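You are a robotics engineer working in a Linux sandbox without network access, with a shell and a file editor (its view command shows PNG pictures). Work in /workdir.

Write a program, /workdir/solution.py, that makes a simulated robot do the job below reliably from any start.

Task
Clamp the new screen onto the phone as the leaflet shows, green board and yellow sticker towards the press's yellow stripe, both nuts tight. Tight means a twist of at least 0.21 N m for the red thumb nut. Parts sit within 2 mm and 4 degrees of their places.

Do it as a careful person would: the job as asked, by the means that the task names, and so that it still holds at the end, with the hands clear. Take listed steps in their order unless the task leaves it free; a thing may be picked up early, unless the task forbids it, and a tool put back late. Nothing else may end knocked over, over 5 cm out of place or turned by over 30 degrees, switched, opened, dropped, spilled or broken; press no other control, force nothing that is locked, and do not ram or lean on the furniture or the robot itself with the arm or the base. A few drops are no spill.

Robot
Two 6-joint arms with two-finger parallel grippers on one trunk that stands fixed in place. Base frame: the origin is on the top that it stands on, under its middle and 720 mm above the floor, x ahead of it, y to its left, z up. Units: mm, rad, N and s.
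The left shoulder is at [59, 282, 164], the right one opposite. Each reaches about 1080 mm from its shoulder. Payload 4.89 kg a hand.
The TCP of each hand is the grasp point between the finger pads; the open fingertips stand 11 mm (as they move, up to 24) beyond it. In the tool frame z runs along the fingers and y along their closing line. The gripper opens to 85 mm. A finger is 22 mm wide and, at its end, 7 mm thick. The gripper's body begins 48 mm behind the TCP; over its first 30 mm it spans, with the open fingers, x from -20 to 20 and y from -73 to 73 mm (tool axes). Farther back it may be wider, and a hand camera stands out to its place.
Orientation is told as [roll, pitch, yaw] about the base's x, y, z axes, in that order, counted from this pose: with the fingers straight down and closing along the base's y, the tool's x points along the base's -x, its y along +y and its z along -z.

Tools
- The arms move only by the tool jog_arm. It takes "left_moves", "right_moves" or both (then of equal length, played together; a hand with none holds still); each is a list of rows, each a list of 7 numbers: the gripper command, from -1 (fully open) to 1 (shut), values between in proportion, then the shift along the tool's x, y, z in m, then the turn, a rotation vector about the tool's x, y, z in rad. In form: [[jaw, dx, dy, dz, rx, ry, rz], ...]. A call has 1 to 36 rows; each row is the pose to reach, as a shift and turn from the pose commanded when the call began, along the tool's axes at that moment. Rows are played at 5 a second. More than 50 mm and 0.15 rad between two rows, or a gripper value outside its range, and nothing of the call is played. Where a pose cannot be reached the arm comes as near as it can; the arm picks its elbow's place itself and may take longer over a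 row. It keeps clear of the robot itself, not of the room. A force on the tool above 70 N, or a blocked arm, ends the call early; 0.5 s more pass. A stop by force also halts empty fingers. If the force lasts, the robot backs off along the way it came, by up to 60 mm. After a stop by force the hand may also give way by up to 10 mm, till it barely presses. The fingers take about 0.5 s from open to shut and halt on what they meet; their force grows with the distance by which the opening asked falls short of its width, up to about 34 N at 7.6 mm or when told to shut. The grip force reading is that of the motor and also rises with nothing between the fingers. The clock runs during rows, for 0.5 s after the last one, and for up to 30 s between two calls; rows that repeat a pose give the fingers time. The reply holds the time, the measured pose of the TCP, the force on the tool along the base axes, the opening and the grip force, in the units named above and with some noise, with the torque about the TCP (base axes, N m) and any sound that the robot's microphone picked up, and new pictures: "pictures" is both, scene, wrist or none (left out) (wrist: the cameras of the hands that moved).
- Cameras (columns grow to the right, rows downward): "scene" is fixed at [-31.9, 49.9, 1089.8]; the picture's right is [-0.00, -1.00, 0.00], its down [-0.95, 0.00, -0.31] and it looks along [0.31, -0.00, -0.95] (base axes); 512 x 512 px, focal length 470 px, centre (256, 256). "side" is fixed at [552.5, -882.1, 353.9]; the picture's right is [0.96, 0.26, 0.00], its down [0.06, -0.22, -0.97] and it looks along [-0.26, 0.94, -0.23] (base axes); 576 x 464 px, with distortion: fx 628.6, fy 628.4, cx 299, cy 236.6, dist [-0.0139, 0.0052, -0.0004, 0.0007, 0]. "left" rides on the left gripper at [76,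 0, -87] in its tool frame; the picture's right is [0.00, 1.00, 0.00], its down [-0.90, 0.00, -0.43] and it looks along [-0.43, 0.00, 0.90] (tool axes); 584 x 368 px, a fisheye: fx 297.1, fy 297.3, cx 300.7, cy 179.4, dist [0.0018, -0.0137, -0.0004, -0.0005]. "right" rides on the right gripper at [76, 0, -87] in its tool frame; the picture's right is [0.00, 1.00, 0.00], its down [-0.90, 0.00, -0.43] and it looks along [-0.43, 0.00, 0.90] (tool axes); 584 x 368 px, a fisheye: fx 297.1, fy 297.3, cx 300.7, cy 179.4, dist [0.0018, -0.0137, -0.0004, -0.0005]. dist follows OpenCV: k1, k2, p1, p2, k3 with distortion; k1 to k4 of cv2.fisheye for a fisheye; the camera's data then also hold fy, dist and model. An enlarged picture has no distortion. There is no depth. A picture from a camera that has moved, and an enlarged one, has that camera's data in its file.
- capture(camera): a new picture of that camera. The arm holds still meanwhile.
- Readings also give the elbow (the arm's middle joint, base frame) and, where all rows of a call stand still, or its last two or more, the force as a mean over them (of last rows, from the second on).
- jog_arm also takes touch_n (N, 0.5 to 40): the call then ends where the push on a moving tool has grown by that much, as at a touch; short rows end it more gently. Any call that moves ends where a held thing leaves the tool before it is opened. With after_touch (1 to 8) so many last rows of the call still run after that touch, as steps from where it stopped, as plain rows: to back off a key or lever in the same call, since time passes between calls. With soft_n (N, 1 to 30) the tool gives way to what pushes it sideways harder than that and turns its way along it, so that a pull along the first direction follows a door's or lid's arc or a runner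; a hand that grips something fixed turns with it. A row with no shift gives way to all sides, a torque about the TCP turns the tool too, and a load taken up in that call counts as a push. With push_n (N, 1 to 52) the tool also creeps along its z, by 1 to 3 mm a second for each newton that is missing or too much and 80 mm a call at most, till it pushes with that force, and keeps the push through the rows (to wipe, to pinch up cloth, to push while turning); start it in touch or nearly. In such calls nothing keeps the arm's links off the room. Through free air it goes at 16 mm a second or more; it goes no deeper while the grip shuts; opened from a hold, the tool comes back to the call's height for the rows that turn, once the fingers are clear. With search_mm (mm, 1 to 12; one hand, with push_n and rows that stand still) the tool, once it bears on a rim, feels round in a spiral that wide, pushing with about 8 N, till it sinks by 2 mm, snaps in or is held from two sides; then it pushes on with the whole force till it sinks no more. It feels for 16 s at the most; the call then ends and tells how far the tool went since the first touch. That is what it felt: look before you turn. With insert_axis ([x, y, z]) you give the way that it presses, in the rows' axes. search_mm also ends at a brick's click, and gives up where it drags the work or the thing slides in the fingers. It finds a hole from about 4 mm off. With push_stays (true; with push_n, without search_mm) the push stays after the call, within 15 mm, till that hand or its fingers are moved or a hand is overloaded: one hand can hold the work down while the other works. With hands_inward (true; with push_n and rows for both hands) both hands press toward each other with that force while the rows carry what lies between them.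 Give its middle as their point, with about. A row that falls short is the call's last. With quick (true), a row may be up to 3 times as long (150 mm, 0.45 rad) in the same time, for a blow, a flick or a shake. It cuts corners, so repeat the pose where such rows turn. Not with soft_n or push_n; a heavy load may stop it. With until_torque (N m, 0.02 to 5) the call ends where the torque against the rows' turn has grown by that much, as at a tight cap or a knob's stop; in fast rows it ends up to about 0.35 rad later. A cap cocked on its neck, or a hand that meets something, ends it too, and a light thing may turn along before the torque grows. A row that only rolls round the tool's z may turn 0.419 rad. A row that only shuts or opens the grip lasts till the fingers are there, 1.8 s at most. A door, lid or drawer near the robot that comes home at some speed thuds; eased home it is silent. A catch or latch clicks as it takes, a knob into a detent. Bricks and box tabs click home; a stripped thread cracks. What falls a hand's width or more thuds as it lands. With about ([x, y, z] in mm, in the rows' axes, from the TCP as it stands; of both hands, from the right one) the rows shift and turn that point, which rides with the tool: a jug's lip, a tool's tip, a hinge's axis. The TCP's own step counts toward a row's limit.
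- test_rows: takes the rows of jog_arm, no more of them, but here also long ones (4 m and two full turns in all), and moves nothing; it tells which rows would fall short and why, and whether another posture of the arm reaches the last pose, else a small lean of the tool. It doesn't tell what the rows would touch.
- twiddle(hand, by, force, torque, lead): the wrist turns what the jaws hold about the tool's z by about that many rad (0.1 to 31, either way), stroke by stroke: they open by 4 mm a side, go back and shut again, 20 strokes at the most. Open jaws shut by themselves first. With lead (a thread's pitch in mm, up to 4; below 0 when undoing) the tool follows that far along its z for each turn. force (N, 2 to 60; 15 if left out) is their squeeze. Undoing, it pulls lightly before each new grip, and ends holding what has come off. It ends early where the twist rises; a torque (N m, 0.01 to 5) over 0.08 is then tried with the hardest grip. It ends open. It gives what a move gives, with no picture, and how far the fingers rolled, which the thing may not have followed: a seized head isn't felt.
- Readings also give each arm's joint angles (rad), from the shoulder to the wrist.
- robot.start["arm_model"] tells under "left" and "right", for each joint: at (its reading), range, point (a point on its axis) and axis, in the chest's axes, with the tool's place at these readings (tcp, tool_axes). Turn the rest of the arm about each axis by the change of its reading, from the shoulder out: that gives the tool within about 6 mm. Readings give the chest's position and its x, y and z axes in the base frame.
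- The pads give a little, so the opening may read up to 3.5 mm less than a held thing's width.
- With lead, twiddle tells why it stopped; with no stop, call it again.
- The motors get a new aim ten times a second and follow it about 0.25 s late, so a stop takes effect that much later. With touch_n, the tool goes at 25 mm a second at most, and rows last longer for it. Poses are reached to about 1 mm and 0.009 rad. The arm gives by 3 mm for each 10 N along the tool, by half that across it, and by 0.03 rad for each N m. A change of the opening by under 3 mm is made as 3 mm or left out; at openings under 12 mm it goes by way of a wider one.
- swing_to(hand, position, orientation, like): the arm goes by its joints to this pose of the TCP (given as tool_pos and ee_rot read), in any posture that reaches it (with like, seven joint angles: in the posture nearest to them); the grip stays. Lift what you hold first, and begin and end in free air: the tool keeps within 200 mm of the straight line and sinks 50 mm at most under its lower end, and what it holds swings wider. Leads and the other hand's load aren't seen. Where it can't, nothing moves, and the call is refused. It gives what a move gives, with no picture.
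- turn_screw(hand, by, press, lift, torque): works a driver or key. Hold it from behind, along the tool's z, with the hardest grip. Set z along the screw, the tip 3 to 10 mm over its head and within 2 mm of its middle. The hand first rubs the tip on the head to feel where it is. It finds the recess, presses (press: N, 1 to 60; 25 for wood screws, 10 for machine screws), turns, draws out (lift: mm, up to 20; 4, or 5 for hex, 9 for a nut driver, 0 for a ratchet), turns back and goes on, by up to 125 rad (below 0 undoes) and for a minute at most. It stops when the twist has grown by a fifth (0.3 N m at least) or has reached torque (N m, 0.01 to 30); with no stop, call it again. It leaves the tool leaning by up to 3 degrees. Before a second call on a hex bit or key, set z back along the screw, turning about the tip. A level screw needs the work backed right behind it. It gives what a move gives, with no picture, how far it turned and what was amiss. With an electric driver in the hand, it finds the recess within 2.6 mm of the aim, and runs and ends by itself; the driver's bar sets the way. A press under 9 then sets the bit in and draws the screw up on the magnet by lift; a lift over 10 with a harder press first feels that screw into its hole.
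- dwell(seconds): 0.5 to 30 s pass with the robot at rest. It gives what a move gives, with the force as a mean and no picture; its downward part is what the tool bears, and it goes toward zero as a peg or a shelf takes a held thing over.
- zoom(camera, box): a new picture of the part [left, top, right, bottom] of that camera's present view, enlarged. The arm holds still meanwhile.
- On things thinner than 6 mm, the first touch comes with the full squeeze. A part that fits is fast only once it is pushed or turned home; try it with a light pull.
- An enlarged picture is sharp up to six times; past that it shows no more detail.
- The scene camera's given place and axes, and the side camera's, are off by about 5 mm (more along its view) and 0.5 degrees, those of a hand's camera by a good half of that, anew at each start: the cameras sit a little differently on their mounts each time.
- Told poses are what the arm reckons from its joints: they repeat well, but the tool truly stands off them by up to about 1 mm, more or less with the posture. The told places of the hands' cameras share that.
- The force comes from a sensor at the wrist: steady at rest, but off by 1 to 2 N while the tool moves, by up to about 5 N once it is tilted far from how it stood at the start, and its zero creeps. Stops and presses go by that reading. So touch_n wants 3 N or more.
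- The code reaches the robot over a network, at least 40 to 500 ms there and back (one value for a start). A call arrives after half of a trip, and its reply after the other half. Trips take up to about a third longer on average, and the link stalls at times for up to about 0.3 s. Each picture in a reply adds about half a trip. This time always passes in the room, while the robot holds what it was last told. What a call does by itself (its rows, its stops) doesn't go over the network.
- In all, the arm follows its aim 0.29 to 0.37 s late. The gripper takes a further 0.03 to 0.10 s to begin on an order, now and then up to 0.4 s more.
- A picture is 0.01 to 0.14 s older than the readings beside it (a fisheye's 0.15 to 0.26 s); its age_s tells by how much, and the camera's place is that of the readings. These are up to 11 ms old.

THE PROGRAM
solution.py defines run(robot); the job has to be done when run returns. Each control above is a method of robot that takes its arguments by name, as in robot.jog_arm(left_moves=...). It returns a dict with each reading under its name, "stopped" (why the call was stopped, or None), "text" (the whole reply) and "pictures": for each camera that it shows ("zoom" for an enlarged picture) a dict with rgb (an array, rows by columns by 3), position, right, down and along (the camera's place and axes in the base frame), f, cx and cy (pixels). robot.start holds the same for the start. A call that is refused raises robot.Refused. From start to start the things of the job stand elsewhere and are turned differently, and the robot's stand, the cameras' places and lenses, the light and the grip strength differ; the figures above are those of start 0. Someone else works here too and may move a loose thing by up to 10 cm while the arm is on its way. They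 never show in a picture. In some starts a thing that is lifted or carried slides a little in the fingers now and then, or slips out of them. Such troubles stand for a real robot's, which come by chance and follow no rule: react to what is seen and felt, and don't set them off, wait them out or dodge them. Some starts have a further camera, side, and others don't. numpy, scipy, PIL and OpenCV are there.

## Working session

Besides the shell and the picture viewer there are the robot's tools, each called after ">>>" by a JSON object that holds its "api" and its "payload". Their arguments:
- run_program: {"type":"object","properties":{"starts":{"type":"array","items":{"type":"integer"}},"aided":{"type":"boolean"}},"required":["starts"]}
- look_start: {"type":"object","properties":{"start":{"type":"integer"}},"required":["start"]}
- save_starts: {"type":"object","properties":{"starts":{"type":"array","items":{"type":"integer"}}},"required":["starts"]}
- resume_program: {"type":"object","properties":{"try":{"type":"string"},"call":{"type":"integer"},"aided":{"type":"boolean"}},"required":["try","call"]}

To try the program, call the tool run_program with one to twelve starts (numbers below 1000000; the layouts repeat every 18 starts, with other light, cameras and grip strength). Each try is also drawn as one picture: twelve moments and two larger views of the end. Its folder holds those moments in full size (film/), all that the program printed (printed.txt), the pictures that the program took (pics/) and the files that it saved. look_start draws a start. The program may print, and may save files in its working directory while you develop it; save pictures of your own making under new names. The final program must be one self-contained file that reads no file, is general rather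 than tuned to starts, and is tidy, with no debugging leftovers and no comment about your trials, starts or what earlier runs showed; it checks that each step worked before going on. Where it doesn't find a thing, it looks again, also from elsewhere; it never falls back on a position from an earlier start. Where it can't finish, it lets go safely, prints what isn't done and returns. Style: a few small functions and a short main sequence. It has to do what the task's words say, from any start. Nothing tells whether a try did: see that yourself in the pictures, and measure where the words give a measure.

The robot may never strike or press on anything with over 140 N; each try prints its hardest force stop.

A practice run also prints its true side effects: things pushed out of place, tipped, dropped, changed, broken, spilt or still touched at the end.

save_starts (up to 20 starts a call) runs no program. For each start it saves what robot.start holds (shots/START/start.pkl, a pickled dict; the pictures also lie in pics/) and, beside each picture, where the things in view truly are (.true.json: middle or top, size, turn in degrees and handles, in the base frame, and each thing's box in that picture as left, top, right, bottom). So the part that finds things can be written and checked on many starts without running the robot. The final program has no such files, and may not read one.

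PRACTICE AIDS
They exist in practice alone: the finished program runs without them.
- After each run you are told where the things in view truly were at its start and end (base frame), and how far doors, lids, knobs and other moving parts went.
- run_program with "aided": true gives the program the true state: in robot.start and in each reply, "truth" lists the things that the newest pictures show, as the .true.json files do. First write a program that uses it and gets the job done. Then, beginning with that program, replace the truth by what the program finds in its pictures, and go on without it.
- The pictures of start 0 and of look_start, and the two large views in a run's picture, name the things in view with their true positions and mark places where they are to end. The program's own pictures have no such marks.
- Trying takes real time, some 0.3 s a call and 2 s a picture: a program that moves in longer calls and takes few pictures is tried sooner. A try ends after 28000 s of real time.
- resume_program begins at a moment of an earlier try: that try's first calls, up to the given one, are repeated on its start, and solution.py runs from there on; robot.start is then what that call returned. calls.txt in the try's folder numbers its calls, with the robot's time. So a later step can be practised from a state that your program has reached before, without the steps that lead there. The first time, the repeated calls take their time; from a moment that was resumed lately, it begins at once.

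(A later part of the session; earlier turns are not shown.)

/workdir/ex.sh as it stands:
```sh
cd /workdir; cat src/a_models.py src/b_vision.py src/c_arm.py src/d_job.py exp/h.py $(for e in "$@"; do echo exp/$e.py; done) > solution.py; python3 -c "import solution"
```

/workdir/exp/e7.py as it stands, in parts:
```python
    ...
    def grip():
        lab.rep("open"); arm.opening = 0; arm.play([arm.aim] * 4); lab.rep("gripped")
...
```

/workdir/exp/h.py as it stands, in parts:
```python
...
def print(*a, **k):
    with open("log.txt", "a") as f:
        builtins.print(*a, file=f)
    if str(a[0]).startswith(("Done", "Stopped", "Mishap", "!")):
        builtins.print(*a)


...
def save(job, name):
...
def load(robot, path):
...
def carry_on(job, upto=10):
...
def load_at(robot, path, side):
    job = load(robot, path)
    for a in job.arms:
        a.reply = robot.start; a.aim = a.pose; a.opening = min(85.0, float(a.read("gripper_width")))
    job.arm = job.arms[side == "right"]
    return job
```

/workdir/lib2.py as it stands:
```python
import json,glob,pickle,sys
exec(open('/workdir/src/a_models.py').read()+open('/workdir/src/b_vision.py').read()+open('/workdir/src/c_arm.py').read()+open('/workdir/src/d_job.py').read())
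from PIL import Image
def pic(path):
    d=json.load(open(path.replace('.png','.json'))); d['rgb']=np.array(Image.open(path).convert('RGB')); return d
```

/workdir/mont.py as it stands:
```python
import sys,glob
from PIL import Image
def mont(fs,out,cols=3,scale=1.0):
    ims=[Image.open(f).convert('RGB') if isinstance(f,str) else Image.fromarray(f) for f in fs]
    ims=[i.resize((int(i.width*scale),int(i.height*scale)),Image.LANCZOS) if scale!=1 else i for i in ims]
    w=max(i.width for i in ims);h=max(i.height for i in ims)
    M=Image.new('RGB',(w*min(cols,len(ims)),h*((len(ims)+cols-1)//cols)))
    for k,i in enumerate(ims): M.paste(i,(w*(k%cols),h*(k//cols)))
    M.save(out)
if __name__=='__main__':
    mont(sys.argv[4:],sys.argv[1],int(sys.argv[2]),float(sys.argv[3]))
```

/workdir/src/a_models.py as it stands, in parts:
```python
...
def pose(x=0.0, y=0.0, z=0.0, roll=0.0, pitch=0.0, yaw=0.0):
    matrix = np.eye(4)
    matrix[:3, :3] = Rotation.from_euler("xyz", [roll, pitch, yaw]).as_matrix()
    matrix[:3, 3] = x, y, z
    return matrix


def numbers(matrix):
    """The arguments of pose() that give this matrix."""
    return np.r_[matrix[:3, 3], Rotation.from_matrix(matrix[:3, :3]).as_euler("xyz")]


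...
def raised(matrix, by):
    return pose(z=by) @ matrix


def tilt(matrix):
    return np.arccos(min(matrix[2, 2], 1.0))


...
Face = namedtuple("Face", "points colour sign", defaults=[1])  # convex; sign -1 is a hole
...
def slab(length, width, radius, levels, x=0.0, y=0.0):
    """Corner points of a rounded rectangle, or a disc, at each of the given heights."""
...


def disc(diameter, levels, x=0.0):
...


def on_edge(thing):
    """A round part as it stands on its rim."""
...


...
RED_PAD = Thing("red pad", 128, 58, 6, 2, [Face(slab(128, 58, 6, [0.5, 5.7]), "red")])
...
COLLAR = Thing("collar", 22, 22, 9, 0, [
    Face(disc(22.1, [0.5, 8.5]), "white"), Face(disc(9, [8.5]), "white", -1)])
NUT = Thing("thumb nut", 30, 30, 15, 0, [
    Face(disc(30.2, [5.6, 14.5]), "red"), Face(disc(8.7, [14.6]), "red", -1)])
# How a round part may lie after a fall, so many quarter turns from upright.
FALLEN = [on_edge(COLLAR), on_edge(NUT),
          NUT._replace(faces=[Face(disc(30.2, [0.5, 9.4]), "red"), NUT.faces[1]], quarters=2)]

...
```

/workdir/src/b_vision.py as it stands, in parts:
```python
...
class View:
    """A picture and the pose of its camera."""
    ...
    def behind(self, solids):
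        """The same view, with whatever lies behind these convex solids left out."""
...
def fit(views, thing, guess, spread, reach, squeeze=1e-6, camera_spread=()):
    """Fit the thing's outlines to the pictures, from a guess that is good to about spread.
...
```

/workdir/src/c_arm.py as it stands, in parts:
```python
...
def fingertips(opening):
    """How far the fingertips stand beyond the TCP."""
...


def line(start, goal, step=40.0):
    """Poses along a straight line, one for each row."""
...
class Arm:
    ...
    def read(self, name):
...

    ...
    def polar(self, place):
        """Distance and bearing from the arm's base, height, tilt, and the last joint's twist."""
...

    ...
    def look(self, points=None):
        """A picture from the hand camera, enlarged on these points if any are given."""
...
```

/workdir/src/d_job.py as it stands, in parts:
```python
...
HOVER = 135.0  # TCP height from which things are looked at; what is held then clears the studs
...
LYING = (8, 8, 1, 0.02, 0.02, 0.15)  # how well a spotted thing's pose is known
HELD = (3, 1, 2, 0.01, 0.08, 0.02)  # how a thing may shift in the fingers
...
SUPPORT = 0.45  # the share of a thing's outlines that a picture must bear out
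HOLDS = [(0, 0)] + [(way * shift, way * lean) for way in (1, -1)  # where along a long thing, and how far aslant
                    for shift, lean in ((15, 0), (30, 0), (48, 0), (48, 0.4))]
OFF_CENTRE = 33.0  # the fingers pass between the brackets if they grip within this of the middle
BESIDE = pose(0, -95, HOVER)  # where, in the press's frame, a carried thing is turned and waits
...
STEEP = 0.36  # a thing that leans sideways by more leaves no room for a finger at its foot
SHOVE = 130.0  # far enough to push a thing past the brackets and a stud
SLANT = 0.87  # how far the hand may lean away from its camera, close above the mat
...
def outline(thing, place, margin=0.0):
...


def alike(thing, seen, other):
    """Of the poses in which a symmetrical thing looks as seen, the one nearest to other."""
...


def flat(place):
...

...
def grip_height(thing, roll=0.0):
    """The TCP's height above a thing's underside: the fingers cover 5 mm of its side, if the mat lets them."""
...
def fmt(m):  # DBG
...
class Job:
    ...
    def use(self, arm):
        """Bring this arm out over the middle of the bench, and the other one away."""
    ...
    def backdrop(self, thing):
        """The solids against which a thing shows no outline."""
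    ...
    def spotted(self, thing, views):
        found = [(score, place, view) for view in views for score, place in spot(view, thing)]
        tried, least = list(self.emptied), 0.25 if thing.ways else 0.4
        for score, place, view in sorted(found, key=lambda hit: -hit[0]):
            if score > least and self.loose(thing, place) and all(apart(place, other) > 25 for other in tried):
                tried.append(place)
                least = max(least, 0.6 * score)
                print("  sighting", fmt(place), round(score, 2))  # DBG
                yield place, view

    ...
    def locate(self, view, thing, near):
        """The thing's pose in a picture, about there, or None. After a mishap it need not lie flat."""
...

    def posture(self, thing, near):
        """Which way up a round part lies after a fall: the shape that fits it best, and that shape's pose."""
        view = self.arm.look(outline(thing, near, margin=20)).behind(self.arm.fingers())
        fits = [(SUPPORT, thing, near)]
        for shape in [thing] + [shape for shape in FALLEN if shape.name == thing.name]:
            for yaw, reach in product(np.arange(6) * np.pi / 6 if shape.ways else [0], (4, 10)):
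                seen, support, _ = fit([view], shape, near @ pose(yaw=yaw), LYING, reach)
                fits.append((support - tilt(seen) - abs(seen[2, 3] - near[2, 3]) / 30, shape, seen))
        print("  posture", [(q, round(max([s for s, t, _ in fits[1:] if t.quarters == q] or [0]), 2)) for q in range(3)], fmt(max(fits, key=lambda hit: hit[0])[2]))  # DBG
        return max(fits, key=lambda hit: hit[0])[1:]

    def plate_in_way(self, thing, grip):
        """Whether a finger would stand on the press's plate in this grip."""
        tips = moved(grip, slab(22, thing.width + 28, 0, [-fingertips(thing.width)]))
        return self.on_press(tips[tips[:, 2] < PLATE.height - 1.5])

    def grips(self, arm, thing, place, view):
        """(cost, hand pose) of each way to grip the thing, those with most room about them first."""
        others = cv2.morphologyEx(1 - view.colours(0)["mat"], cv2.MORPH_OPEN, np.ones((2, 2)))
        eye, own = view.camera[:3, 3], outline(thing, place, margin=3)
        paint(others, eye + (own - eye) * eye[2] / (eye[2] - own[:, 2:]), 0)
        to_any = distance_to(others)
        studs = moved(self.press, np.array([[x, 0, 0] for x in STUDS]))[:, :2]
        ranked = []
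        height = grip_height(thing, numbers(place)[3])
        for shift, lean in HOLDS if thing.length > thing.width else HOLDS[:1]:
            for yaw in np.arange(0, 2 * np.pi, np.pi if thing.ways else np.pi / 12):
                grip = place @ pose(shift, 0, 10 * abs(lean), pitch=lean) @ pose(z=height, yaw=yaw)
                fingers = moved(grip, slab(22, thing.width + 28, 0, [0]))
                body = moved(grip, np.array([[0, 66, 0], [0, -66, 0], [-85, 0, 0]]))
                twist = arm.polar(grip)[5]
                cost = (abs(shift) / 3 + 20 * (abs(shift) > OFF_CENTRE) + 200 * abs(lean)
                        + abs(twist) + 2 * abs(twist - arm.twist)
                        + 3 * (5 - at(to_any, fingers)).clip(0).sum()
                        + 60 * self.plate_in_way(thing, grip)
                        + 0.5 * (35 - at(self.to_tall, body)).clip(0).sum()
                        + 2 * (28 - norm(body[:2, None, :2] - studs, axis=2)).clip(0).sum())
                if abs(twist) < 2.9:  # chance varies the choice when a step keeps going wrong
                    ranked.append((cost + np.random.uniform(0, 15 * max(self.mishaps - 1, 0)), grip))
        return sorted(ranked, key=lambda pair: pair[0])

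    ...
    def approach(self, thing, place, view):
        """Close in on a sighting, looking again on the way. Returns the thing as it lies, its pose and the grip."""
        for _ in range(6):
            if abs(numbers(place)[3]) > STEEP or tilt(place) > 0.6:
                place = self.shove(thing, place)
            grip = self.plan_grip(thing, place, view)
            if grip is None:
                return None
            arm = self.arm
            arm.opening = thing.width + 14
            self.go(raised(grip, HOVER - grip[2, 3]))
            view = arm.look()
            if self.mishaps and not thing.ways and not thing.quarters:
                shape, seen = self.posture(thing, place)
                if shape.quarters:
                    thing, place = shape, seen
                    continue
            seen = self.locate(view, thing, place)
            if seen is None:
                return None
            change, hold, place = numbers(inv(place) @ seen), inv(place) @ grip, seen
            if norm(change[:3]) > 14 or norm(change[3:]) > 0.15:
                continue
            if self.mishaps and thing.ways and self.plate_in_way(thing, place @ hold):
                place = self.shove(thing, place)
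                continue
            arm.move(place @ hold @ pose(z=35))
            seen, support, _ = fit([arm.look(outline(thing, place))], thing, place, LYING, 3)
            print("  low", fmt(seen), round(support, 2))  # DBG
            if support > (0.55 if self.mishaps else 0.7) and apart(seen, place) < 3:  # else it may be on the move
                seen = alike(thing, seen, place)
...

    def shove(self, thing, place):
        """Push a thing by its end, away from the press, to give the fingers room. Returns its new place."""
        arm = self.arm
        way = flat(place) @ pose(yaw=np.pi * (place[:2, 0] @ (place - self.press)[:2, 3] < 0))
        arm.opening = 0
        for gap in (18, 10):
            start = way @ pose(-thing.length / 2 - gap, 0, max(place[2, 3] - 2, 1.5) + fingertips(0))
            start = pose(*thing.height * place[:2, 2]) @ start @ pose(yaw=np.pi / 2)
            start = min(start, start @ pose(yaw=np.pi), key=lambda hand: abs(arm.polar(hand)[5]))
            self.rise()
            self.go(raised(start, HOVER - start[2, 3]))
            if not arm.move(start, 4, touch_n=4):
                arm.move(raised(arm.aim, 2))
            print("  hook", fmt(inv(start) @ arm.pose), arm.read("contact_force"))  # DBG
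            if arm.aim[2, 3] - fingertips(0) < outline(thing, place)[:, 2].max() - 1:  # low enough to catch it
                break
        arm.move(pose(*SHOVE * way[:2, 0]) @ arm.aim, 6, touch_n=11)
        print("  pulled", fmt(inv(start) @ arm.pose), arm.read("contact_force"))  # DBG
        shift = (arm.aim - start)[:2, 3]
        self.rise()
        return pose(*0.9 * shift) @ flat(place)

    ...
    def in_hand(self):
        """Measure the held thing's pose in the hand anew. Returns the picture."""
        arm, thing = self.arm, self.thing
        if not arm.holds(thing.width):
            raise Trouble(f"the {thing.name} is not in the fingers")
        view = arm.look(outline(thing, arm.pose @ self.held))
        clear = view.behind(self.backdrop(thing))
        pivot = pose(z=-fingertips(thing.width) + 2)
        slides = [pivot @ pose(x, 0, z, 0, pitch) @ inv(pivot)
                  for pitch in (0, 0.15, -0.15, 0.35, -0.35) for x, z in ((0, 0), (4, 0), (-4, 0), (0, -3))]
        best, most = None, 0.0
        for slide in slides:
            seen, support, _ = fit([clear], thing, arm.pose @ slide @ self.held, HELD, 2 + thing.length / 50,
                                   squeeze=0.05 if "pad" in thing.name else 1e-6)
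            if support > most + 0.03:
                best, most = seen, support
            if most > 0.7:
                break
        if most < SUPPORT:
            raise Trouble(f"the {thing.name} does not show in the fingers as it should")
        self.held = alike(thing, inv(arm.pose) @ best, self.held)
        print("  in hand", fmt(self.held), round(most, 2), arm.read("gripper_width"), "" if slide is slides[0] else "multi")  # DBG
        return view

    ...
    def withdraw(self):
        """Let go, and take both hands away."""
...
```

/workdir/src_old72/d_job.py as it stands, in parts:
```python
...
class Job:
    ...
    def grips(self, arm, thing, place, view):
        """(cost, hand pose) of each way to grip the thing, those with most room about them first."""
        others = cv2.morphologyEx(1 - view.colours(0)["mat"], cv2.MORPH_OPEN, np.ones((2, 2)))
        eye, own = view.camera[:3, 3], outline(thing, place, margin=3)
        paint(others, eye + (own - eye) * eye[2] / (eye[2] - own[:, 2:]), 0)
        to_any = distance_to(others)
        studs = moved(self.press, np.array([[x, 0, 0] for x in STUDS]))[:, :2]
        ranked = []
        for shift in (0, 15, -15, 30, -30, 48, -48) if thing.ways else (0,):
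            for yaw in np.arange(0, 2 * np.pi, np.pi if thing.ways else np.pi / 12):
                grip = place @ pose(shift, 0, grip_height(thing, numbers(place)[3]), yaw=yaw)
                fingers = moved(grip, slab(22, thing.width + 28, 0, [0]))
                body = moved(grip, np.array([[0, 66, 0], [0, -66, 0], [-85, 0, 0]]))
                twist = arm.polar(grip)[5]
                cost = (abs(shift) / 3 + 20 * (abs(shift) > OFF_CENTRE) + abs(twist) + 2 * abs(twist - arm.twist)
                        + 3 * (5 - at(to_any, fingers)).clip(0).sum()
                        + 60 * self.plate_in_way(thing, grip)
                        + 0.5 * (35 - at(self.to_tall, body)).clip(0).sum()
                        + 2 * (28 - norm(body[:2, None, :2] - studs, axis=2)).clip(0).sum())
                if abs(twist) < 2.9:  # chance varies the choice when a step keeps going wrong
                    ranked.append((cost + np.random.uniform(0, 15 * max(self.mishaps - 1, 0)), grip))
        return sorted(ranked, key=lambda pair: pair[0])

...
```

```bash
cd /workdir && cat > /tmp/ih.py <<'EOF'
import sys; sys.path.insert(0,"/workdir")
from lib2 import *
rows=pickle.load(open("/tmp/inhand.pkl","rb"))
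variant=sys.argv[1]
def fingers(gap,kind):
    if kind=="wide":
        return [np.r_[slab(22, 7, 0, [2 - fingertips(2 * gap)], 0, side * (gap + 3.5)), slab(26, 14, 0, [-4], 0, side * (gap + 7)), slab(36, 50, 0, [25, 45], 0, side * (gap + 20))] for side in (1,-1)]
    return []
res=[];gid=None
for r in rows:
    thing=COLLAR if r["name"]=="collar" else NUT
    if r["gid"]!=gid:
        gid=r["gid"]; held=pose(*r["grip"][:3])
    view=View(pic(r["file"]),r["mount"]).behind(fingers(r["opening"]/2,"wide" if "w" in variant else ""))
    pivot = pose(z=-fingertips(thing.width) + 2)
    slides = [pivot @ pose(x, 0, z, 0, pitch) @ inv(pivot) for pitch in (0, 0.15, -0.15, 0.35, -0.35) for x, z in ((0, 0), (4, 0), (-4, 0), (0, -3))]
    best,most=None,0
    spread=(1,1,0.5,0.01,0.03,0.02) if "t" in variant else HELD
    for n,slide in enumerate(slides):
        seen,support,_=fit([view],thing,slide@held,spread,2+thing.length/50)
        if support>most+(0.1 if "m" in variant else 0.03): best,most=seen,support
        if most>0.7: break
    if most>=0.45: held=alike(thing,best,held)
    res.append([thing is NUT,*(numbers(held)[:3]-r["grip"][:3]),np.degrees(numbers(held)[4]),most,n])
res=np.array(res); np.save(f"/tmp/ih_{variant}.npy",res)
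for k in (0,1):
    a=res[res[:,0]==k]
    print(variant,k,len(a),*[f"{n} {np.percentile(a[:,c],[0,1,5,50,95,99,100]).round(2)}" for n,c in (("dx",1),("dy",2),("dz",3),("pitch",4),("sup",5))],"multi",(a[:,6]>0).mean().round(2),sep="\n   ")
EOF
export OMP_NUM_THREADS=1; (python3 /tmp/ih.py w > /tmp/o1 &  python3 /tmp/ih.py wm > /tmp/o2; wait); cat /tmp/o1 /tmp/o2
```

```text
w
   0
   398
   dx [-3.19 -1.21 -0.49 -0.02  0.53  8.66  9.85]
   dy [-1.04 -0.9  -0.65 -0.09  0.56  0.83  0.99]
   dz [-10.77  -0.53  -0.34   0.16   0.9    3.29   6.29]
   pitch [-78.16 -32.94  -1.62  -0.11   0.95   8.37  17.85]
   sup [0.59 0.62 0.67 0.8  0.92 0.95 0.99]
   multi
   0.14
w
   1
   402
   dx [-0.95 -0.78 -0.38  0.1   0.77  1.44  2.66]
   dy [-0.86 -0.72 -0.52  0.05  0.55  0.74  0.95]
   dz [-3.15 -0.81 -0.33  0.11  0.54  1.7   7.38]
   pitch [-3.96 -2.8  -1.65 -0.31  0.39  0.84  7.09]
   sup [0.69 0.72 0.77 0.91 0.97 0.99 1.  ]
   multi
   0.0
wm
   0
   398
   dx [-2.15 -0.64 -0.45 -0.02  0.49  1.17  9.85]
   dy [-1.04 -0.9  -0.65 -0.09  0.56  0.83  0.99]
   dz [-10.77  -0.58  -0.34   0.16   0.78   1.65   2.73]
   pitch [-27.48  -2.67  -1.48  -0.09   0.79   1.27  17.85]
   sup [0.59 0.62 0.67 0.8  0.92 0.95 0.99]
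   multi
   0.14
wm
   1
   402
   dx [-0.95 -0.78 -0.38  0.1   0.74  1.27  3.17]
   dy [-0.86 -0.72 -0.52  0.06  0.56  0.74  0.95]
   dz [-2.89 -0.76 -0.33  0.11  0.54  1.7   7.38]
   pitch [-10.92  -3.12  -1.75  -0.33   0.37   0.63   0.84]
   sup [0.68 0.71 0.77 0.91 0.97 0.99 1.  ]
   multi
   0.01
```

```bash
cd /workdir && python3 - <<'EOF'
import pickle,numpy as np
np.set_printoptions(suppress=True,precision=2,linewidth=160)
rows=pickle.load(open("/tmp/inhand.pkl","rb")); a=np.load("/tmp/ih_w.npy"); b=np.load("/tmp/ih_wm.npy")
fs=[]
for r,x,y in zip(rows,a,b):
    if max(abs(x[1]),abs(y[1]))>1.3 or max(abs(x[3]),abs(y[3]))>1.7:
        print(r["file"][5:],r["opening"],"old",np.array(r["was"][:3])[[0,2]]-np.array(r["grip"])[[0,2]],"w",x[[1,3,4,5]],"wm",y[[1,3,4,5]]); fs.append(r["file"])
from mont import mont
mont(fs[:20],"/tmp/m.png",5,0.45)
EOF
```

```text
066_start60/pics/269_zoom.png 20.3 old [0.26 0.67] w [ 9.44 -9.63 17.85  0.62] wm [ 9.44 -9.63 17.85  0.62]
066_start60/pics/272_zoom.png 20.3 old [0.1  0.88] w [  9.85 -10.77   8.37   0.68] wm [  9.85 -10.77   8.37   0.68]
066_start62/pics/327_zoom.png 27.6 old [-0.41  1.57] w [-0.55  1.73  0.4   0.94] wm [-0.55  1.73  0.4   0.94]
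067_start66/pics/373_zoom.png 21.6 old [ 1.38 -1.59] w [  9.39  -6.26 -27.48   0.6 ] wm [  9.39  -6.26 -27.48   0.6 ]
067_start75/pics/397_zoom.png 20.7 old [-0.29  0.49] w [  2.38   3.11 -47.41   0.76] wm [-0.4   0.62 -0.11  0.68]
067_start75/pics/425_zoom.png 20.3 old [ 5.52 -3.02] w [0.41 1.78 0.36 0.63] wm [0.41 1.78 0.36 0.63]
069_start76/pics/276_zoom.png 21.6 old [ 0.47 -0.12] w [  9.85   3.28 -66.32   0.67] wm [0.15 0.27 0.35 0.63]
069_start76/pics/279_zoom.png 21.6 old [ 0.37 -0.03] w [  8.64   4.57 -64.91   0.62] wm [0.   0.42 0.63 0.77]
069_start76/pics/283_zoom.png 21.6 old [ 0.31 -0.03] w [  2.09   6.29 -78.16   0.64] wm [0.07 0.29 0.62 0.71]
072_start60/pics/473_zoom.png 20.6 old [ 0.25 -0.17] w [  5.88   1.01 -32.5    0.7 ] wm [-0.07  0.27  0.45  0.65]
072_start60/pics/493_zoom.png 27.6 old [0.8  3.91] w [ 0.77  3.95 -0.28  0.83] wm [ 0.77  3.95 -0.28  0.83]
072_start60/pics/496_zoom.png 27.6 old [0.89 7.1 ] w [ 1.    7.04 -0.56  0.81] wm [ 1.    7.04 -0.56  0.81]
072_start60/pics/500_zoom.png 27.6 old [0.43 7.61] w [ 0.68  7.38 -0.43  0.9 ] wm [ 0.68  7.38 -0.43  0.9 ]
072_start78/pics/449_zoom.png 30.0 old [ 1.92 -0.68] w [ 1.44 -0.15 -2.21  0.88] wm [ 1.44 -0.15 -2.21  0.88]
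072_start90/pics/306_zoom.png 20.3 old [0.61 1.52] w [ 0.45  1.72 -0.36  0.88] wm [ 0.45  1.72 -0.36  0.88]
072_start90/pics/310_zoom.png 20.3 old [0.11 2.19] w [-0.2   2.73 -0.16  0.72] wm [-0.2   2.73 -0.16  0.72]
072_start91/pics/483_zoom.png 30.0 old [ 1.76 -2.22] w [ 2.56 -3.03  6.7   0.74] wm [ 0.4  -0.76 -2.77  0.68]
072_start91/pics/490_zoom.png 30.0 old [ 2.07 -2.53] w [ 2.45 -2.91  7.09  0.77] wm [ 1.49 -1.72 -5.78  0.73]
072_start91/pics/493_zoom.png 30.0 old [ 2.04 -2.57] w [ 2.43 -2.89  7.09  0.77] wm [ 2.6  -2.51 -9.34  0.77]
072_start91/pics/497_zoom.png 30.0 old [ 2.7  -3.24] w [ 2.66 -3.15  6.73  0.77] wm [  3.17  -2.89 -10.92   0.7 ]
072_start94/pics/276_zoom.png 20.4 old [-2.78  3.12] w [-3.19  3.85  9.25  0.73] wm [-0.33  0.19  0.67  0.67]
072_start94/pics/280_zoom.png 20.4 old [-2.41  2.56] w [-2.03  2.19  4.68  0.77] wm [-0.23  0.01  0.33  0.82]
072_start94/pics/283_zoom.png 20.4 old [-3.13  3.62] w [-0.9   0.82  1.72  0.72] wm [-2.15  2.49  7.84  0.8 ]
072_start94/pics/392_zoom.png 21.5 old [ 0.84 -0.5 ] w [-1.55  2.44  8.45  0.68] wm [ 0.33  0.12 -0.    0.65]
072_start94/pics/396_zoom.png 21.5 old [ 0.98 -0.87] w [-2.78  4.1   8.88  0.69] wm [0.39 0.02 0.09 0.67]
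```

View /tmp/m.png

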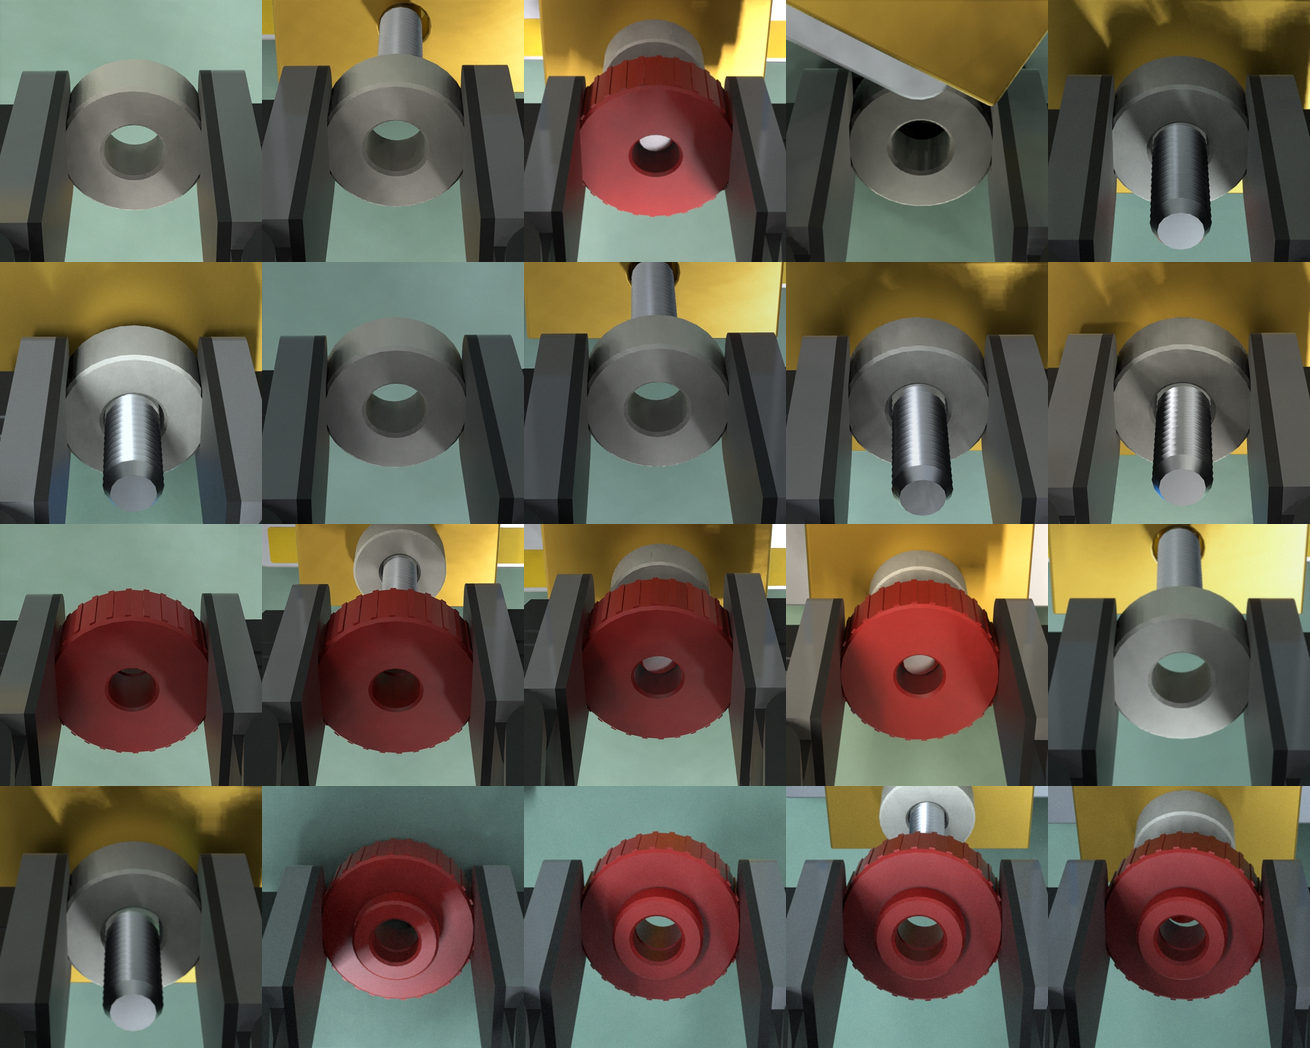

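```bash
cd /workdir && sed -i 's/if most>0.7: break/if most>(0.5 if "g" in variant else 0.7): break/' /tmp/ih.py && sed -i 's/spread=(1,1,0.5,0.01,0.03,0.02) if/spread=(1.5,1,1,0.01,0.04,0.02) if/' /tmp/ih.py; export OMP_NUM_THREADS=1; (python3 /tmp/ih.py wmg > /tmp/o1 &  python3 /tmp/ih.py wmgt > /tmp/o2; wait); cat /tmp/o1 /tmp/o2
```

```text
wmg
   0
   398
   dx [-0.8  -0.58 -0.43 -0.03  0.45  1.01  9.39]
   dy [-1.04 -0.9  -0.65 -0.09  0.56  0.83  0.99]
   dz [-6.26 -0.51 -0.34  0.16  0.78  1.64  2.73]
   pitch [-27.48  -2.67  -1.48  -0.09   0.75   0.99   1.28]
   sup [0.52 0.61 0.66 0.8  0.92 0.95 0.99]
   multi
   0.0
wmg
   1
   402
   dx [-0.95 -0.78 -0.38  0.1   0.74  1.27  3.17]
   dy [-0.86 -0.72 -0.52  0.06  0.56  0.74  0.95]
   dz [-2.89 -0.76 -0.33  0.11  0.54  1.7   7.38]
   pitch [-10.92  -3.12  -1.75  -0.33   0.37   0.63   0.84]
   sup [0.68 0.71 0.77 0.91 0.97 0.99 1.  ]
   multi
   0.0
wmgt
   0
   398
   dx [-0.66 -0.56 -0.34 -0.02  0.46  0.94  1.1 ]
   dy [-1.03 -0.9  -0.65 -0.09  0.55  0.83  1.  ]
   dz [-0.5  -0.37 -0.24  0.16  0.62  1.46  2.16]
   pitch [-4.26 -2.42 -1.26 -0.1   0.7   0.84  1.04]
   sup [0.45 0.61 0.66 0.8  0.93 0.96 0.97]
   multi
   0.0
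wmgt
   1
   402
   dx [-0.9  -0.67 -0.32  0.07  0.69  1.15  1.34]
   dy [-0.85 -0.72 -0.53  0.06  0.57  0.77  0.95]
   dz [-1.59 -0.57 -0.26  0.12  0.46  1.5   7.17]
   pitch [-5.6  -3.06 -1.49 -0.32  0.32  0.52  0.61]
   sup [0.66 0.7  0.76 0.91 0.97 0.99 1.  ]
   multi
   0.0
```

```bash
cd /workdir && python3 - <<'EOF'
def sub(path, old, new):
    s = open(path).read()
    assert s.count(old) == 1, (path, old, s.count(old))
    open(path, "w").write(s.replace(old, new))
A, D = "src/a_models.py", "src/d_job.py"
s = open(D).read()
i, j = s.index("    def posture(self"), s.index("    def plate_in_way(self")
open(D, "w").write(s[:i] + '''    def fallen(self, thing, near):
        """The shape and pose of a round part if it lies there on its rim or upside down, else None."""
        near = pose(*near[:2, 3], max(near[2, 3], 0))
        view = self.arm.look(outline(thing, near, margin=20)).behind(self.arm.fingers())
        best, most = None, 0.65
        for shape in [thing] + [shape for shape in FALLEN if shape.name == thing.name]:
            steps = product(np.arange(6) * np.pi / 6, (0, 6, -6)) if shape.ways else [(0, 0)]
            for (yaw, x), reach in product(steps, (4, 10)):
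                seen, support, _ = fit([view], shape, near @ pose(yaw=yaw) @ pose(x), LYING, reach)
                score = support - tilt(seen) - abs(seen[2, 3] - near[2, 3]) / 30
                if score > 0.5:  # DBG
                    print("  posture", shape.quarters, round(score, 2), fmt(seen))  # DBG
                if score > most:
                    best, most = (shape, seen) if shape.quarters else None, score
                if most > 0.85:
                    return best
        return best

''' + s[j:])
sub(D, '''            if self.mishaps and not thing.ways and not thing.quarters:
                shape, seen = self.posture(thing, place)
                if shape.quarters:
                    thing, place = shape, seen
                    continue
            seen = self.locate(view, thing, place)
''', '''            seen = self.locate(view, thing, place)
            fallen = not (thing.ways or thing.quarters) and self.fallen(thing, place if seen is None else seen)
            if fallen:
                thing, place = fallen
                continue
''')
sub(D, "0.25 if thing.ways else 0.4", "0.25 if thing.ways or self.mishaps > 1 else 0.4")
sub(D, "        clear = view.behind(self.backdrop(thing))\n", "        clear = view.behind(self.backdrop(thing) if thing.ways else arm.fingers())\n")
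sub(D, "            if most > 0.7:\n", "            if most > (0.7 if thing.ways else 0.55):\n")
sub(A, '''FALLEN = [on_edge(COLLAR), on_edge(NUT),
          NUT._replace(faces=[Face(disc(30.2, [0.5, 9.4]), "red"), NUT.faces[1]], quarters=2)]''',
'''FALLEN = [NUT._replace(faces=[Face(disc(30.2, [0.5, 9.4]), "red"), NUT.faces[1]], quarters=2),
          on_edge(NUT), on_edge(COLLAR)]''')
EOF
cat > exp/r92.py <<'EOF'


def run(robot):
    job = load_at(robot, "/workdir/runs/072_start92/state_0.pkl", "right")
    job.overviews = []
    carry_on(job, 1)
    job.withdraw()
EOF
bash ex.sh r92
```

```text
(no output)
```

>>> {"api": "resume_program", "payload": {"try": "072_start92", "call": 54}}

```text
start 92: the program ran to its end; ended at 2828 s after 1101 calls; force stops 0; side effects: none; picture: runs/076_start92/film.png
truly, at the start (base frame, mm): red press pad middle [42.0, 244.0, 3.0], turned 162.0 degrees; white phone body middle [326.0, 254.0, 4.0], turned -165.0 degrees; new phone screen middle [420.0, -31.0, 10.0], turned -99.0 degrees; blue press pad middle [97.0, -158.0, 3.0], turned 73.0 degrees; gold pressure bar middle [323.0, 35.0, 5.0], turned -95.0 degrees; white collar middle [354.0, -225.0, 5.0], turned 172.0 degrees; white collar middle [109.0, 74.0, 5.0], turned 108.0 degrees; red thumb nut middle [321.0, -159.0, 8.0], turned -93.0 degrees; red thumb nut middle [417.0, -247.0, 8.0], turned -122.0 degrees; screen press leaflet middle [582.0, -81.0, 133.0], turned -89.0 degrees; small white monitor middle [455.0, -435.0, 43.0], turned -90.0 degrees; black thumb nut middle [373.0, -330.0, 8.0], turned -90.0 degrees; monitor rest middle [455.0, -435.0, 9.0], turned -90.0 degrees; short orange spacer middle [380.0, -407.0, 10.0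], turned -90.0 degrees; black thumb nut middle [315.0, -330.0, 8.0], turned -90.0 degrees; long black spacer middle [380.0, -475.0, 28.0], turned -90.0 degrees
truly, at the end (base frame, mm): red press pad middle [13.0, 314.0, 3.0], turned 168.0 degrees; white phone body middle [326.0, 254.0, 4.0], turned -165.0 degrees; new phone screen middle [420.0, -31.0, 10.0], turned -99.0 degrees; blue press pad middle [97.0, -158.0, 3.0], turned 73.0 degrees; gold pressure bar middle [323.0, 35.0, 5.0], turned -95.0 degrees; white collar middle [354.0, -225.0, 5.0], turned 172.0 degrees; white collar middle [109.0, 74.0, 5.0], turned 108.0 degrees; red thumb nut middle [321.0, -159.0, 8.0], turned -93.0 degrees; red thumb nut middle [417.0, -247.0, 8.0], turned -122.0 degrees
Mishap: the red pad was not found.
Mishap: the red pad was not found.
Mishap: the red pad was not found.
Mishap: the red pad was not found.
Mishap: the left arm could not get through.
Mishap: the red pad was not found.
Mishap: the red pad was not found.
Mishap: the red pad was not found.
Stopped the red pad could not be fitted
```

```bash
cd /workdir && cut -c1-170 runs/076_start92/log.txt | head -50
```

```text
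===== red pad 169.8
saved 0 at call 44
  sighting [46.00 306.00 0.00 | 0.00 0.00 160.00] 0.41
  sighting [292.00 -468.00 0.00 | 0.00 0.00 90.00] 0.34
  plan left 41 30
  hover left []
  KEY 111 jog_arm left hand out of reach, approached as far as the arm can row 2 (row 2: joint 3 at its end (1 is at the shoulder); short by 18.0 mm and 0.0 rad)
  sighting [16.00 314.00 0.00 | 0.00 0.00 170.00] 0.8
  sighting [56.00 306.00 0.00 | 0.00 0.00 170.00] 0.45
Mishap: the red pad was not found.
  TROUBLE the red pad was not found None
  sighting [16.00 314.00 0.00 | 0.00 0.00 170.00] 0.79
  sighting [294.00 -468.00 0.00 | 0.00 0.00 90.00] 0.34
  plan left 35 30
  hover left []
  sighting [64.00 304.00 0.00 | 0.00 0.00 145.00] 0.29
  KEY 336 jog_arm left hand out of reach, approached as far as the arm can row 2 (row 2: joint 3 at its end (1 is at the shoulder); short by 20.0 mm and 0.0 rad)
  plan right 55 -48
  hover right [('[11.62 313.90 -0.26 | 0.36 0.65 167.52]', 0.89), ('[11.62 313.90 -0.26 | 0.36 0.66 167.52]', 0.89), ('[11.58 313.93 -0.35 | 0.46 0.56 167.53]', 0.89)]
  sighting [56.00 306.00 0.00 | 0.00 0.00 170.00] 0.45
Mishap: the red pad was not found.
  TROUBLE the red pad was not found None
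  sighting [16.00 312.00 0.00 | 0.00 0.00 170.00] 0.78
  sighting [290.00 -468.00 0.00 | 0.00 0.00 90.00] 0.34
  plan left 67 30
  hover left []
Mishap: the red pad was not found.
  TROUBLE the red pad was not found None
  sighting [16.00 314.00 0.00 | 0.00 0.00 170.00] 0.8
  sighting [48.00 306.00 0.00 | 0.00 0.00 160.00] 0.41
  sighting [292.00 -468.00 0.00 | 0.00 0.00 90.00] 0.34
  plan left 31 30
  hover left []
Mishap: the red pad was not found.
  TROUBLE the red pad was not found None
  sighting [16.00 314.00 0.00 | 0.00 0.00 170.00] 0.8
  sighting [302.00 -468.00 0.00 | 0.00 0.00 85.00] 0.34
  plan left 12 30
  hover left []
  sighting [64.00 304.00 0.00 | 0.00 0.00 145.00] 0.3
  KEY 748 jog_arm left hand out of reach, approached as far as the arm can row 2 (row 2: joint 3 at its end (1 is at the shoulder); short by 30.0 mm and 0.0 rad)
Mishap: the left arm could not get through.
  TROUBLE the left arm could not get through None
  sighting [16.00 314.00 0.00 | 0.00 0.00 165.00] 0.79
  sighting [296.00 -468.00 0.00 | 0.00 0.00 90.00] 0.33
  plan left 25 30
  hover left []
Mishap: the red pad was not found.
  TROUBLE the red pad was not found None
  sighting [14.00 314.00 0.00 | 0.00 0.00 165.00] 0.8
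```

```bash
cd /workdir && cat > exp/q92.py <<'EOF'


def run(robot):
    job = load_at(robot, "/workdir/runs/072_start92/state_0.pkl", "right")
    arm = job.arm
    arm.opening = 72
    place = pose(12.2, 314.7, 0, yaw=np.radians(167.6))
    print("at", fmt(arm.pose), fmt(job.arms[0].pose), job.arms[0].read("joint angles"))
    def test(tag, grip):
        above = raised(grip, HOVER - grip[2, 3])
        route = arm.route(above, job.press @ BESIDE)
        poses = route + line(above, grip)
        some = poses[::-(len(poses) // 30 + 1)][::-1]
        t = job.robot.test_rows(**arm.rows(some))["text"]
        print(tag, round(arm.polar(grip)[5], 2), len(some), t[:330].replace("\n", " ").replace("right hand would fall short: ", "").replace("the arm would meet", "meet"))
    for shift, lean, roll in ((-48, -0.4, 0), (48, 0.4, 0), (-48, -0.7, 0), (48, 0.7, 0), (-56, 0, 0), (-30, 0, -0.2), (-30, 0, 0.2), (-30, 0, -0.4)):
        for yaw in (0, np.pi):
            test((shift, lean, roll, round(yaw)), place @ pose(shift, 0, 10 * abs(lean), roll=roll, pitch=lean) @ pose(z=grip_height(RED_PAD), yaw=yaw))
    for x in (-80, -40, 0, 40, 80):
        for yaw in (np.pi / 2, -np.pi / 2):
            test(("hook", x, round(yaw)), place @ pose(x, 0, 26, yaw=yaw))
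EOF
bash ex.sh q92
```

```text
(no output)
```

>>> {"api": "resume_program", "payload": {"try": "072_start92", "call": 54}}

```text
start 92: the program ran to its end; ended at 173 s after 26 calls; force stops 0; side effects: none; picture: runs/077_start92/film.png
truly, at the start (base frame, mm): red press pad middle [42.0, 244.0, 3.0], turned 162.0 degrees; white phone body middle [326.0, 254.0, 4.0], turned -165.0 degrees; new phone screen middle [420.0, -31.0, 10.0], turned -99.0 degrees; blue press pad middle [97.0, -158.0, 3.0], turned 73.0 degrees; gold pressure bar middle [323.0, 35.0, 5.0], turned -95.0 degrees; white collar middle [354.0, -225.0, 5.0], turned 172.0 degrees; white collar middle [109.0, 74.0, 5.0], turned 108.0 degrees; red thumb nut middle [321.0, -159.0, 8.0], turned -93.0 degrees; red thumb nut middle [417.0, -247.0, 8.0], turned -122.0 degrees; screen press leaflet middle [582.0, -81.0, 133.0], turned -89.0 degrees; small white monitor middle [455.0, -435.0, 43.0], turned -90.0 degrees; black thumb nut middle [373.0, -330.0, 8.0], turned -90.0 degrees; monitor rest middle [455.0, -435.0, 9.0], turned -90.0 degrees; short orange spacer middle [380.0, -407.0, 10.0], turned -90.0 degrees; black thumb nut middle [315.0, -330.0, 8.0], turned -90.0 degrees; long black spacer middle [380.0, -475.0, 28.0], turned -90.0 degrees
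truly, at the end (base frame, mm): red press pad middle [13.0, 314.0, 3.0], turned 168.0 degrees; white phone body middle [326.0, 254.0, 4.0], turned -165.0 degrees; new phone screen middle [420.0, -31.0, 10.0], turned -99.0 degrees; blue press pad middle [97.0, -158.0, 3.0], turned 73.0 degrees; gold pressure bar middle [323.0, 35.0, 5.0], turned -95.0 degrees; white collar middle [354.0, -225.0, 5.0], turned 172.0 degrees; white collar middle [109.0, 74.0, 5.0], turned 108.0 degrees; red thumb nut middle [321.0, -159.0, 8.0], turned -93.0 degrees; red thumb nut middle [417.0, -247.0, 8.0], turned -122.0 degrees; screen press middle [222.0, 10.0, 37.0], turned -90.0 degrees; gold vibration motor middle [185.0, 530.0, 3.0], turned -90.0 degrees; black phone camera middle [185.0, 580.0, 3.0], turned -90.0 degrees; orange ringer middle [250.0, 545.0, 3.0], turned -90.0 degrees; yellow torch lamp middle [185.0, 630.0, 3.0], turned -90.0 degrees
```

```bash
cd /workdir && d=$(ls -d runs/0*_start92 | tail -1); echo $d; cut -c1-290 $d/log.txt | sed 's/row [0-9, ]*(/(/' | head -50
```

```text
runs/077_start92
at [40.90 243.20 135.00 | -0.06 0.23 161.52] [-373.30 742.60 369.10 | 0.00 0.11 157.91] [-2.752  0.077  0.     1.435  1.51   1.571  0.003]
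(-48, -0.4, 0, 0) 1.56 11 (row 4: meet the other arm; short by 5.0 mm and 0.035 rad; no clear posture reaches the last pose from here)
(-48, -0.4, 0, 3) -1.59 29 (row 27: meet the other arm; short by 22.0 mm and 0.035 rad; no clear posture reaches the last pose from here)
(48, 0.4, 0, 0) 1.4 12 (row 5: meet the other arm; short by 15.0 mm and 0.052 rad; no clear posture reaches the last pose from here; it does with the tool turned by [0.244, -0.052, 0.105] rad about the base axes)
(48, 0.4, 0, 3) -1.74 21 (row 18: meet the other arm; short by 7.0 mm and 0.017 rad; no clear posture reaches the last pose from here; it does with the tool turned by [0.244, -0.052, 0.105] rad about the base axes)
(-48, -0.7, 0, 0) 1.56 14 (row 7: meet the other arm; short by 7.0 mm and 0.07 rad; no clear posture reaches the last pose from here)
(-48, -0.7, 0, 3) -1.58 20 (row 19: meet the other arm; short by 11.0 mm and 0.017 rad; no clear posture reaches the last pose from here)
(48, 0.7, 0, 0) 1.39 14 (row 9: meet the robot's body; short by 7.0 mm and 0.035 rad; no clear posture reaches the last pose from here; it does with the tool turned by [0.175, 0.157, 0.122] rad about the base axes)
(48, 0.7, 0, 3) -1.75 22 (row 19: meet the other arm; short by 23.0 mm and 0.052 rad; no clear posture reaches the last pose from here; it does with the tool turned by [0.175, 0.157, 0.122] rad about the base axes)
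(-56, 0, 0, 0) 1.56 8 (row 2: meet the other arm; short by 9.0 mm and 0.017 rad; no clear posture reaches the last pose from here)
(-56, 0, 0, 3) -1.59 29 (row 27: meet the other arm; short by 33.0 mm and 0.052 rad; no clear posture reaches the last pose from here)
(-30, 0, -0.2, 0) 1.52 9 (row 3: meet the other arm; short by 6.0 mm and 0.017 rad; no clear posture reaches the last pose from here)
(-30, 0, -0.2, 3) -1.62 30 (row 27: meet the other arm; short by 5.0 mm and 0.0 rad; no clear posture reaches the last pose from here)
(-30, 0, 0.2, 0) 1.52 9 (row 2: meet the other arm; short by 6.0 mm and 0.017 rad; no clear posture reaches the last pose from here)
(-30, 0, 0.2, 3) -1.62 30 (row 27: meet the other arm; short by 29.0 mm and 0.035 rad; no clear posture reaches the last pose from here)
(-30, 0, -0.4, 0) 1.52 10 (row 5: meet the other arm; short by 7.0 mm and 0.052 rad; no clear posture reaches the last pose from here)
(-30, 0, -0.4, 3) -1.62 30 (row 28: meet the other arm; short by 15.0 mm and 0.017 rad; no clear posture reaches the last pose from here)
('hook', -80, 2) -3.12 23 (row 17: joint 6 at its end (1 is at the shoulder); short by 12.0 mm and 0.052 rad; no clear posture reaches the last pose from here; it does with the tool turned by [0.105, 0.506, 0.0] rad about the base axes)
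('hook', -80, -2) 0.02 23 (row 22: meet the other arm; short by 3.0 mm and 0.0 rad; no clear posture reaches the last pose from here; it does with the tool turned by [0.227, 0.14, 0.0] rad about the base axes)
('hook', -40, 2) 3.1 24 (row 15: joint 6 at its end (1 is at the shoulder); short by 22.0 mm and 0.07 rad; no clear posture reaches the last pose from here; it does with the tool turned by [0.506, -0.105, 0.0] rad about the base axes)
('hook', -40, -2) -0.04 24 (row 23: meet the other arm; short by 27.0 mm and 0.0 rad; no clear posture reaches the last pose from here; it does with the tool turned by [0.262, -0.052, 0.0] rad about the base axes)
('hook', 0, 2) 3.05 25 (row 22: meet the other arm; short by 42.0 mm and 0.052 rad; no clear posture reaches the last pose from here; it does with the tool turned by [0.506, -0.105, 0.0] rad about the base axes)
('hook', 0, -2) -0.09 24 (row 23: meet the other arm; short by 26.0 mm and 0.0 rad; no clear posture reaches the last pose from here; it does with the tool turned by [0.227, 0.14, 0.0] rad about the base axes)
('hook', 40, 2) 2.99 26 (row 22: meet the other arm; short by 14.0 mm and 0.017 rad; no clear posture reaches the last pose from here; it does with the tool turned by [0.14, -0.227, 0.0] rad about the base axes)
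('hook', 40, -2) -0.15 26 (row 26: meet the other arm; short by 67.0 mm and 0.0 rad; no clear posture reaches the last pose from here; it does with the tool turned by [0.262, -0.052, 0.0] rad about the base axes)
('hook', 80, 2) 2.94 26 (row 22: meet the other arm; short by 44.0 mm and 0.052 rad; another posture of the arm reaches the last pose)
('hook', 80, -2) -0.2 26 every row is in reach
```

```bash
cd /workdir && python3 - <<'EOF'
def sub(path, old, new):
    s = open(path).read()
    assert s.count(old) == 1, (path, old, s.count(old))
    open(path, "w").write(s.replace(old, new))
D = "src/d_job.py"
sub(D, '''HOLDS = [(0, 0)] + [(way * shift, way * lean) for way in (1, -1)  # where along a long thing, and how far aslant
                    for shift, lean in ((15, 0), (30, 0), (48, 0), (48, 0.4))]
''', '')
sub(D, '''        height = grip_height(thing, numbers(place)[3])
        for shift, lean in HOLDS if thing.length > thing.width else HOLDS[:1]:
''', '''        for shift in (0, 15, -15, 30, -30, 48, -48) if thing.length > thing.width else (0,):
''')
sub(D, "grip = place @ pose(shift, 0, 10 * abs(lean), pitch=lean) @ pose(z=height, yaw=yaw)", "grip = place @ pose(shift, 0, grip_height(thing, numbers(place)[3]), yaw=yaw)")
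sub(D, '''20 * (abs(shift) > OFF_CENTRE) + 200 * abs(lean)
                        + abs(twist)''', '''20 * (abs(shift) > OFF_CENTRE) + abs(twist)''')
sub(D, "[:18]", "[:16]")
sub(D, '''            if grip is None:
                return None
            arm = self.arm
''', '''            if grip is None:
                near, far = sorted(self.arms, key=lambda arm: arm.polar(place)[0])
                if not thing.ways or near.polar(place)[0] > CRAMPED:
                    return None
                self.use(far)
                place = self.shove(thing, place, inward=True)
                continue
            arm = self.arm
''')
sub(D, '''    def shove(self, thing, place):
        """Push a thing by its end, away from the press, to give the fingers room. Returns its new place."""
        arm = self.arm
        way = flat(place) @ pose(yaw=np.pi * (place[:2, 0] @ (place - self.press)[:2, 3] < 0))
        arm.opening = 0
        for gap in (18, 10):
            start = way @ pose(-thing.length / 2 - gap, 0, max(place[2, 3] - 2, 1.5) + fingertips(0))
            start = pose(*thing.height * place[:2, 2]) @ start @ pose(yaw=np.pi / 2)
            start = min(start, start @ pose(yaw=np.pi), key=lambda hand: abs(arm.polar(hand)[5]))
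''', '''    def shove(self, thing, place, inward=False):
        """Push a thing by its end to give the fingers room. Returns its new place.

        It goes away from the press; inward, it goes toward it, and the hand leans clear of the other arm.
        """
        arm, lean = self.arm, 0.45 * inward
        way = flat(place) @ pose(yaw=np.pi * ((place[:2, 0] @ (place - self.press)[:2, 3] < 0) != inward))
        arm.opening = 0
        for gap in (18, 10):
            start = way @ pose(-thing.length / 2 - gap, 0, max(place[2, 3] - 2, 1.5) + 11 * lean)
            start = pose(*thing.height * place[:2, 2]) @ start @ pose(yaw=np.pi / 2)
            start = min(start, start @ pose(yaw=np.pi), key=lambda hand: abs(arm.polar(hand)[5]))
            start = start @ pose(pitch=-lean) @ pose(z=fingertips(0))
''')
sub(D, "SHOVE = 130.0", "CRAMPED = 170.0  # this near to an arm's base, no grip may reach a thing\nSHOVE = 130.0")
EOF
bash ex.sh r92; sed -i 's/    job.overviews = \[\]/    job.overviews = []; globals()["TRIES"] = 3/' exp/r92.py; bash ex.sh r92
```

```text
(no output)
```

>>> {"api": "resume_program", "payload": {"try": "072_start92", "call": 54}}

```text
start 92: the program ran to its end; ended at 981 s after 275 calls; force stops 0; side effects: none; picture: runs/078_start92/film.png
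truly, at the start (base frame, mm): red press pad middle [42.0, 244.0, 3.0], turned 162.0 degrees; white phone body middle [326.0, 254.0, 4.0], turned -165.0 degrees; new phone screen middle [420.0, -31.0, 10.0], turned -99.0 degrees; blue press pad middle [97.0, -158.0, 3.0], turned 73.0 degrees; gold pressure bar middle [323.0, 35.0, 5.0], turned -95.0 degrees; white collar middle [354.0, -225.0, 5.0], turned 172.0 degrees; white collar middle [109.0, 74.0, 5.0], turned 108.0 degrees; red thumb nut middle [321.0, -159.0, 8.0], turned -93.0 degrees; red thumb nut middle [417.0, -247.0, 8.0], turned -122.0 degrees; screen press leaflet middle [582.0, -81.0, 133.0], turned -89.0 degrees; small white monitor middle [455.0, -435.0, 43.0], turned -90.0 degrees; black thumb nut middle [373.0, -330.0, 8.0], turned -90.0 degrees; monitor rest middle [455.0, -435.0, 9.0], turned -90.0 degrees; short orange spacer middle [380.0, -407.0, 10.0], turned -90.0 degrees; black thumb nut middle [315.0, -330.0, 8.0], turned -90.0 degrees; long black spacer middle [380.0, -475.0, 28.0], turned -90.0 degrees
truly, at the end (base frame, mm): red press pad middle [310.0, -64.0, 13.0], turned 93.0 degrees; white phone body middle [326.0, 254.0, 4.0], turned -165.0 degrees; new phone screen middle [420.0, -31.0, 10.0], turned -99.0 degrees; blue press pad middle [97.0, -158.0, 3.0], turned 73.0 degrees; gold pressure bar middle [323.0, 35.0, 5.0], turned -94.0 degrees; white collar middle [354.0, -225.0, 5.0], turned 172.0 degrees; white collar middle [109.0, 74.0, 5.0], turned 108.0 degrees; red thumb nut middle [321.0, -159.0, 8.0], turned -93.0 degrees; red thumb nut middle [417.0, -247.0, 8.0], turned -122.0 degrees
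Mishap: the fingers met something beside the red pad.
Mishap: the red pad needs a better grip.
Mishap: the left arm stopped in row 9 (left hand): the held thing left the tool; the commanded pose is now the measured one.
Stopped the red pad could not be fitted
```

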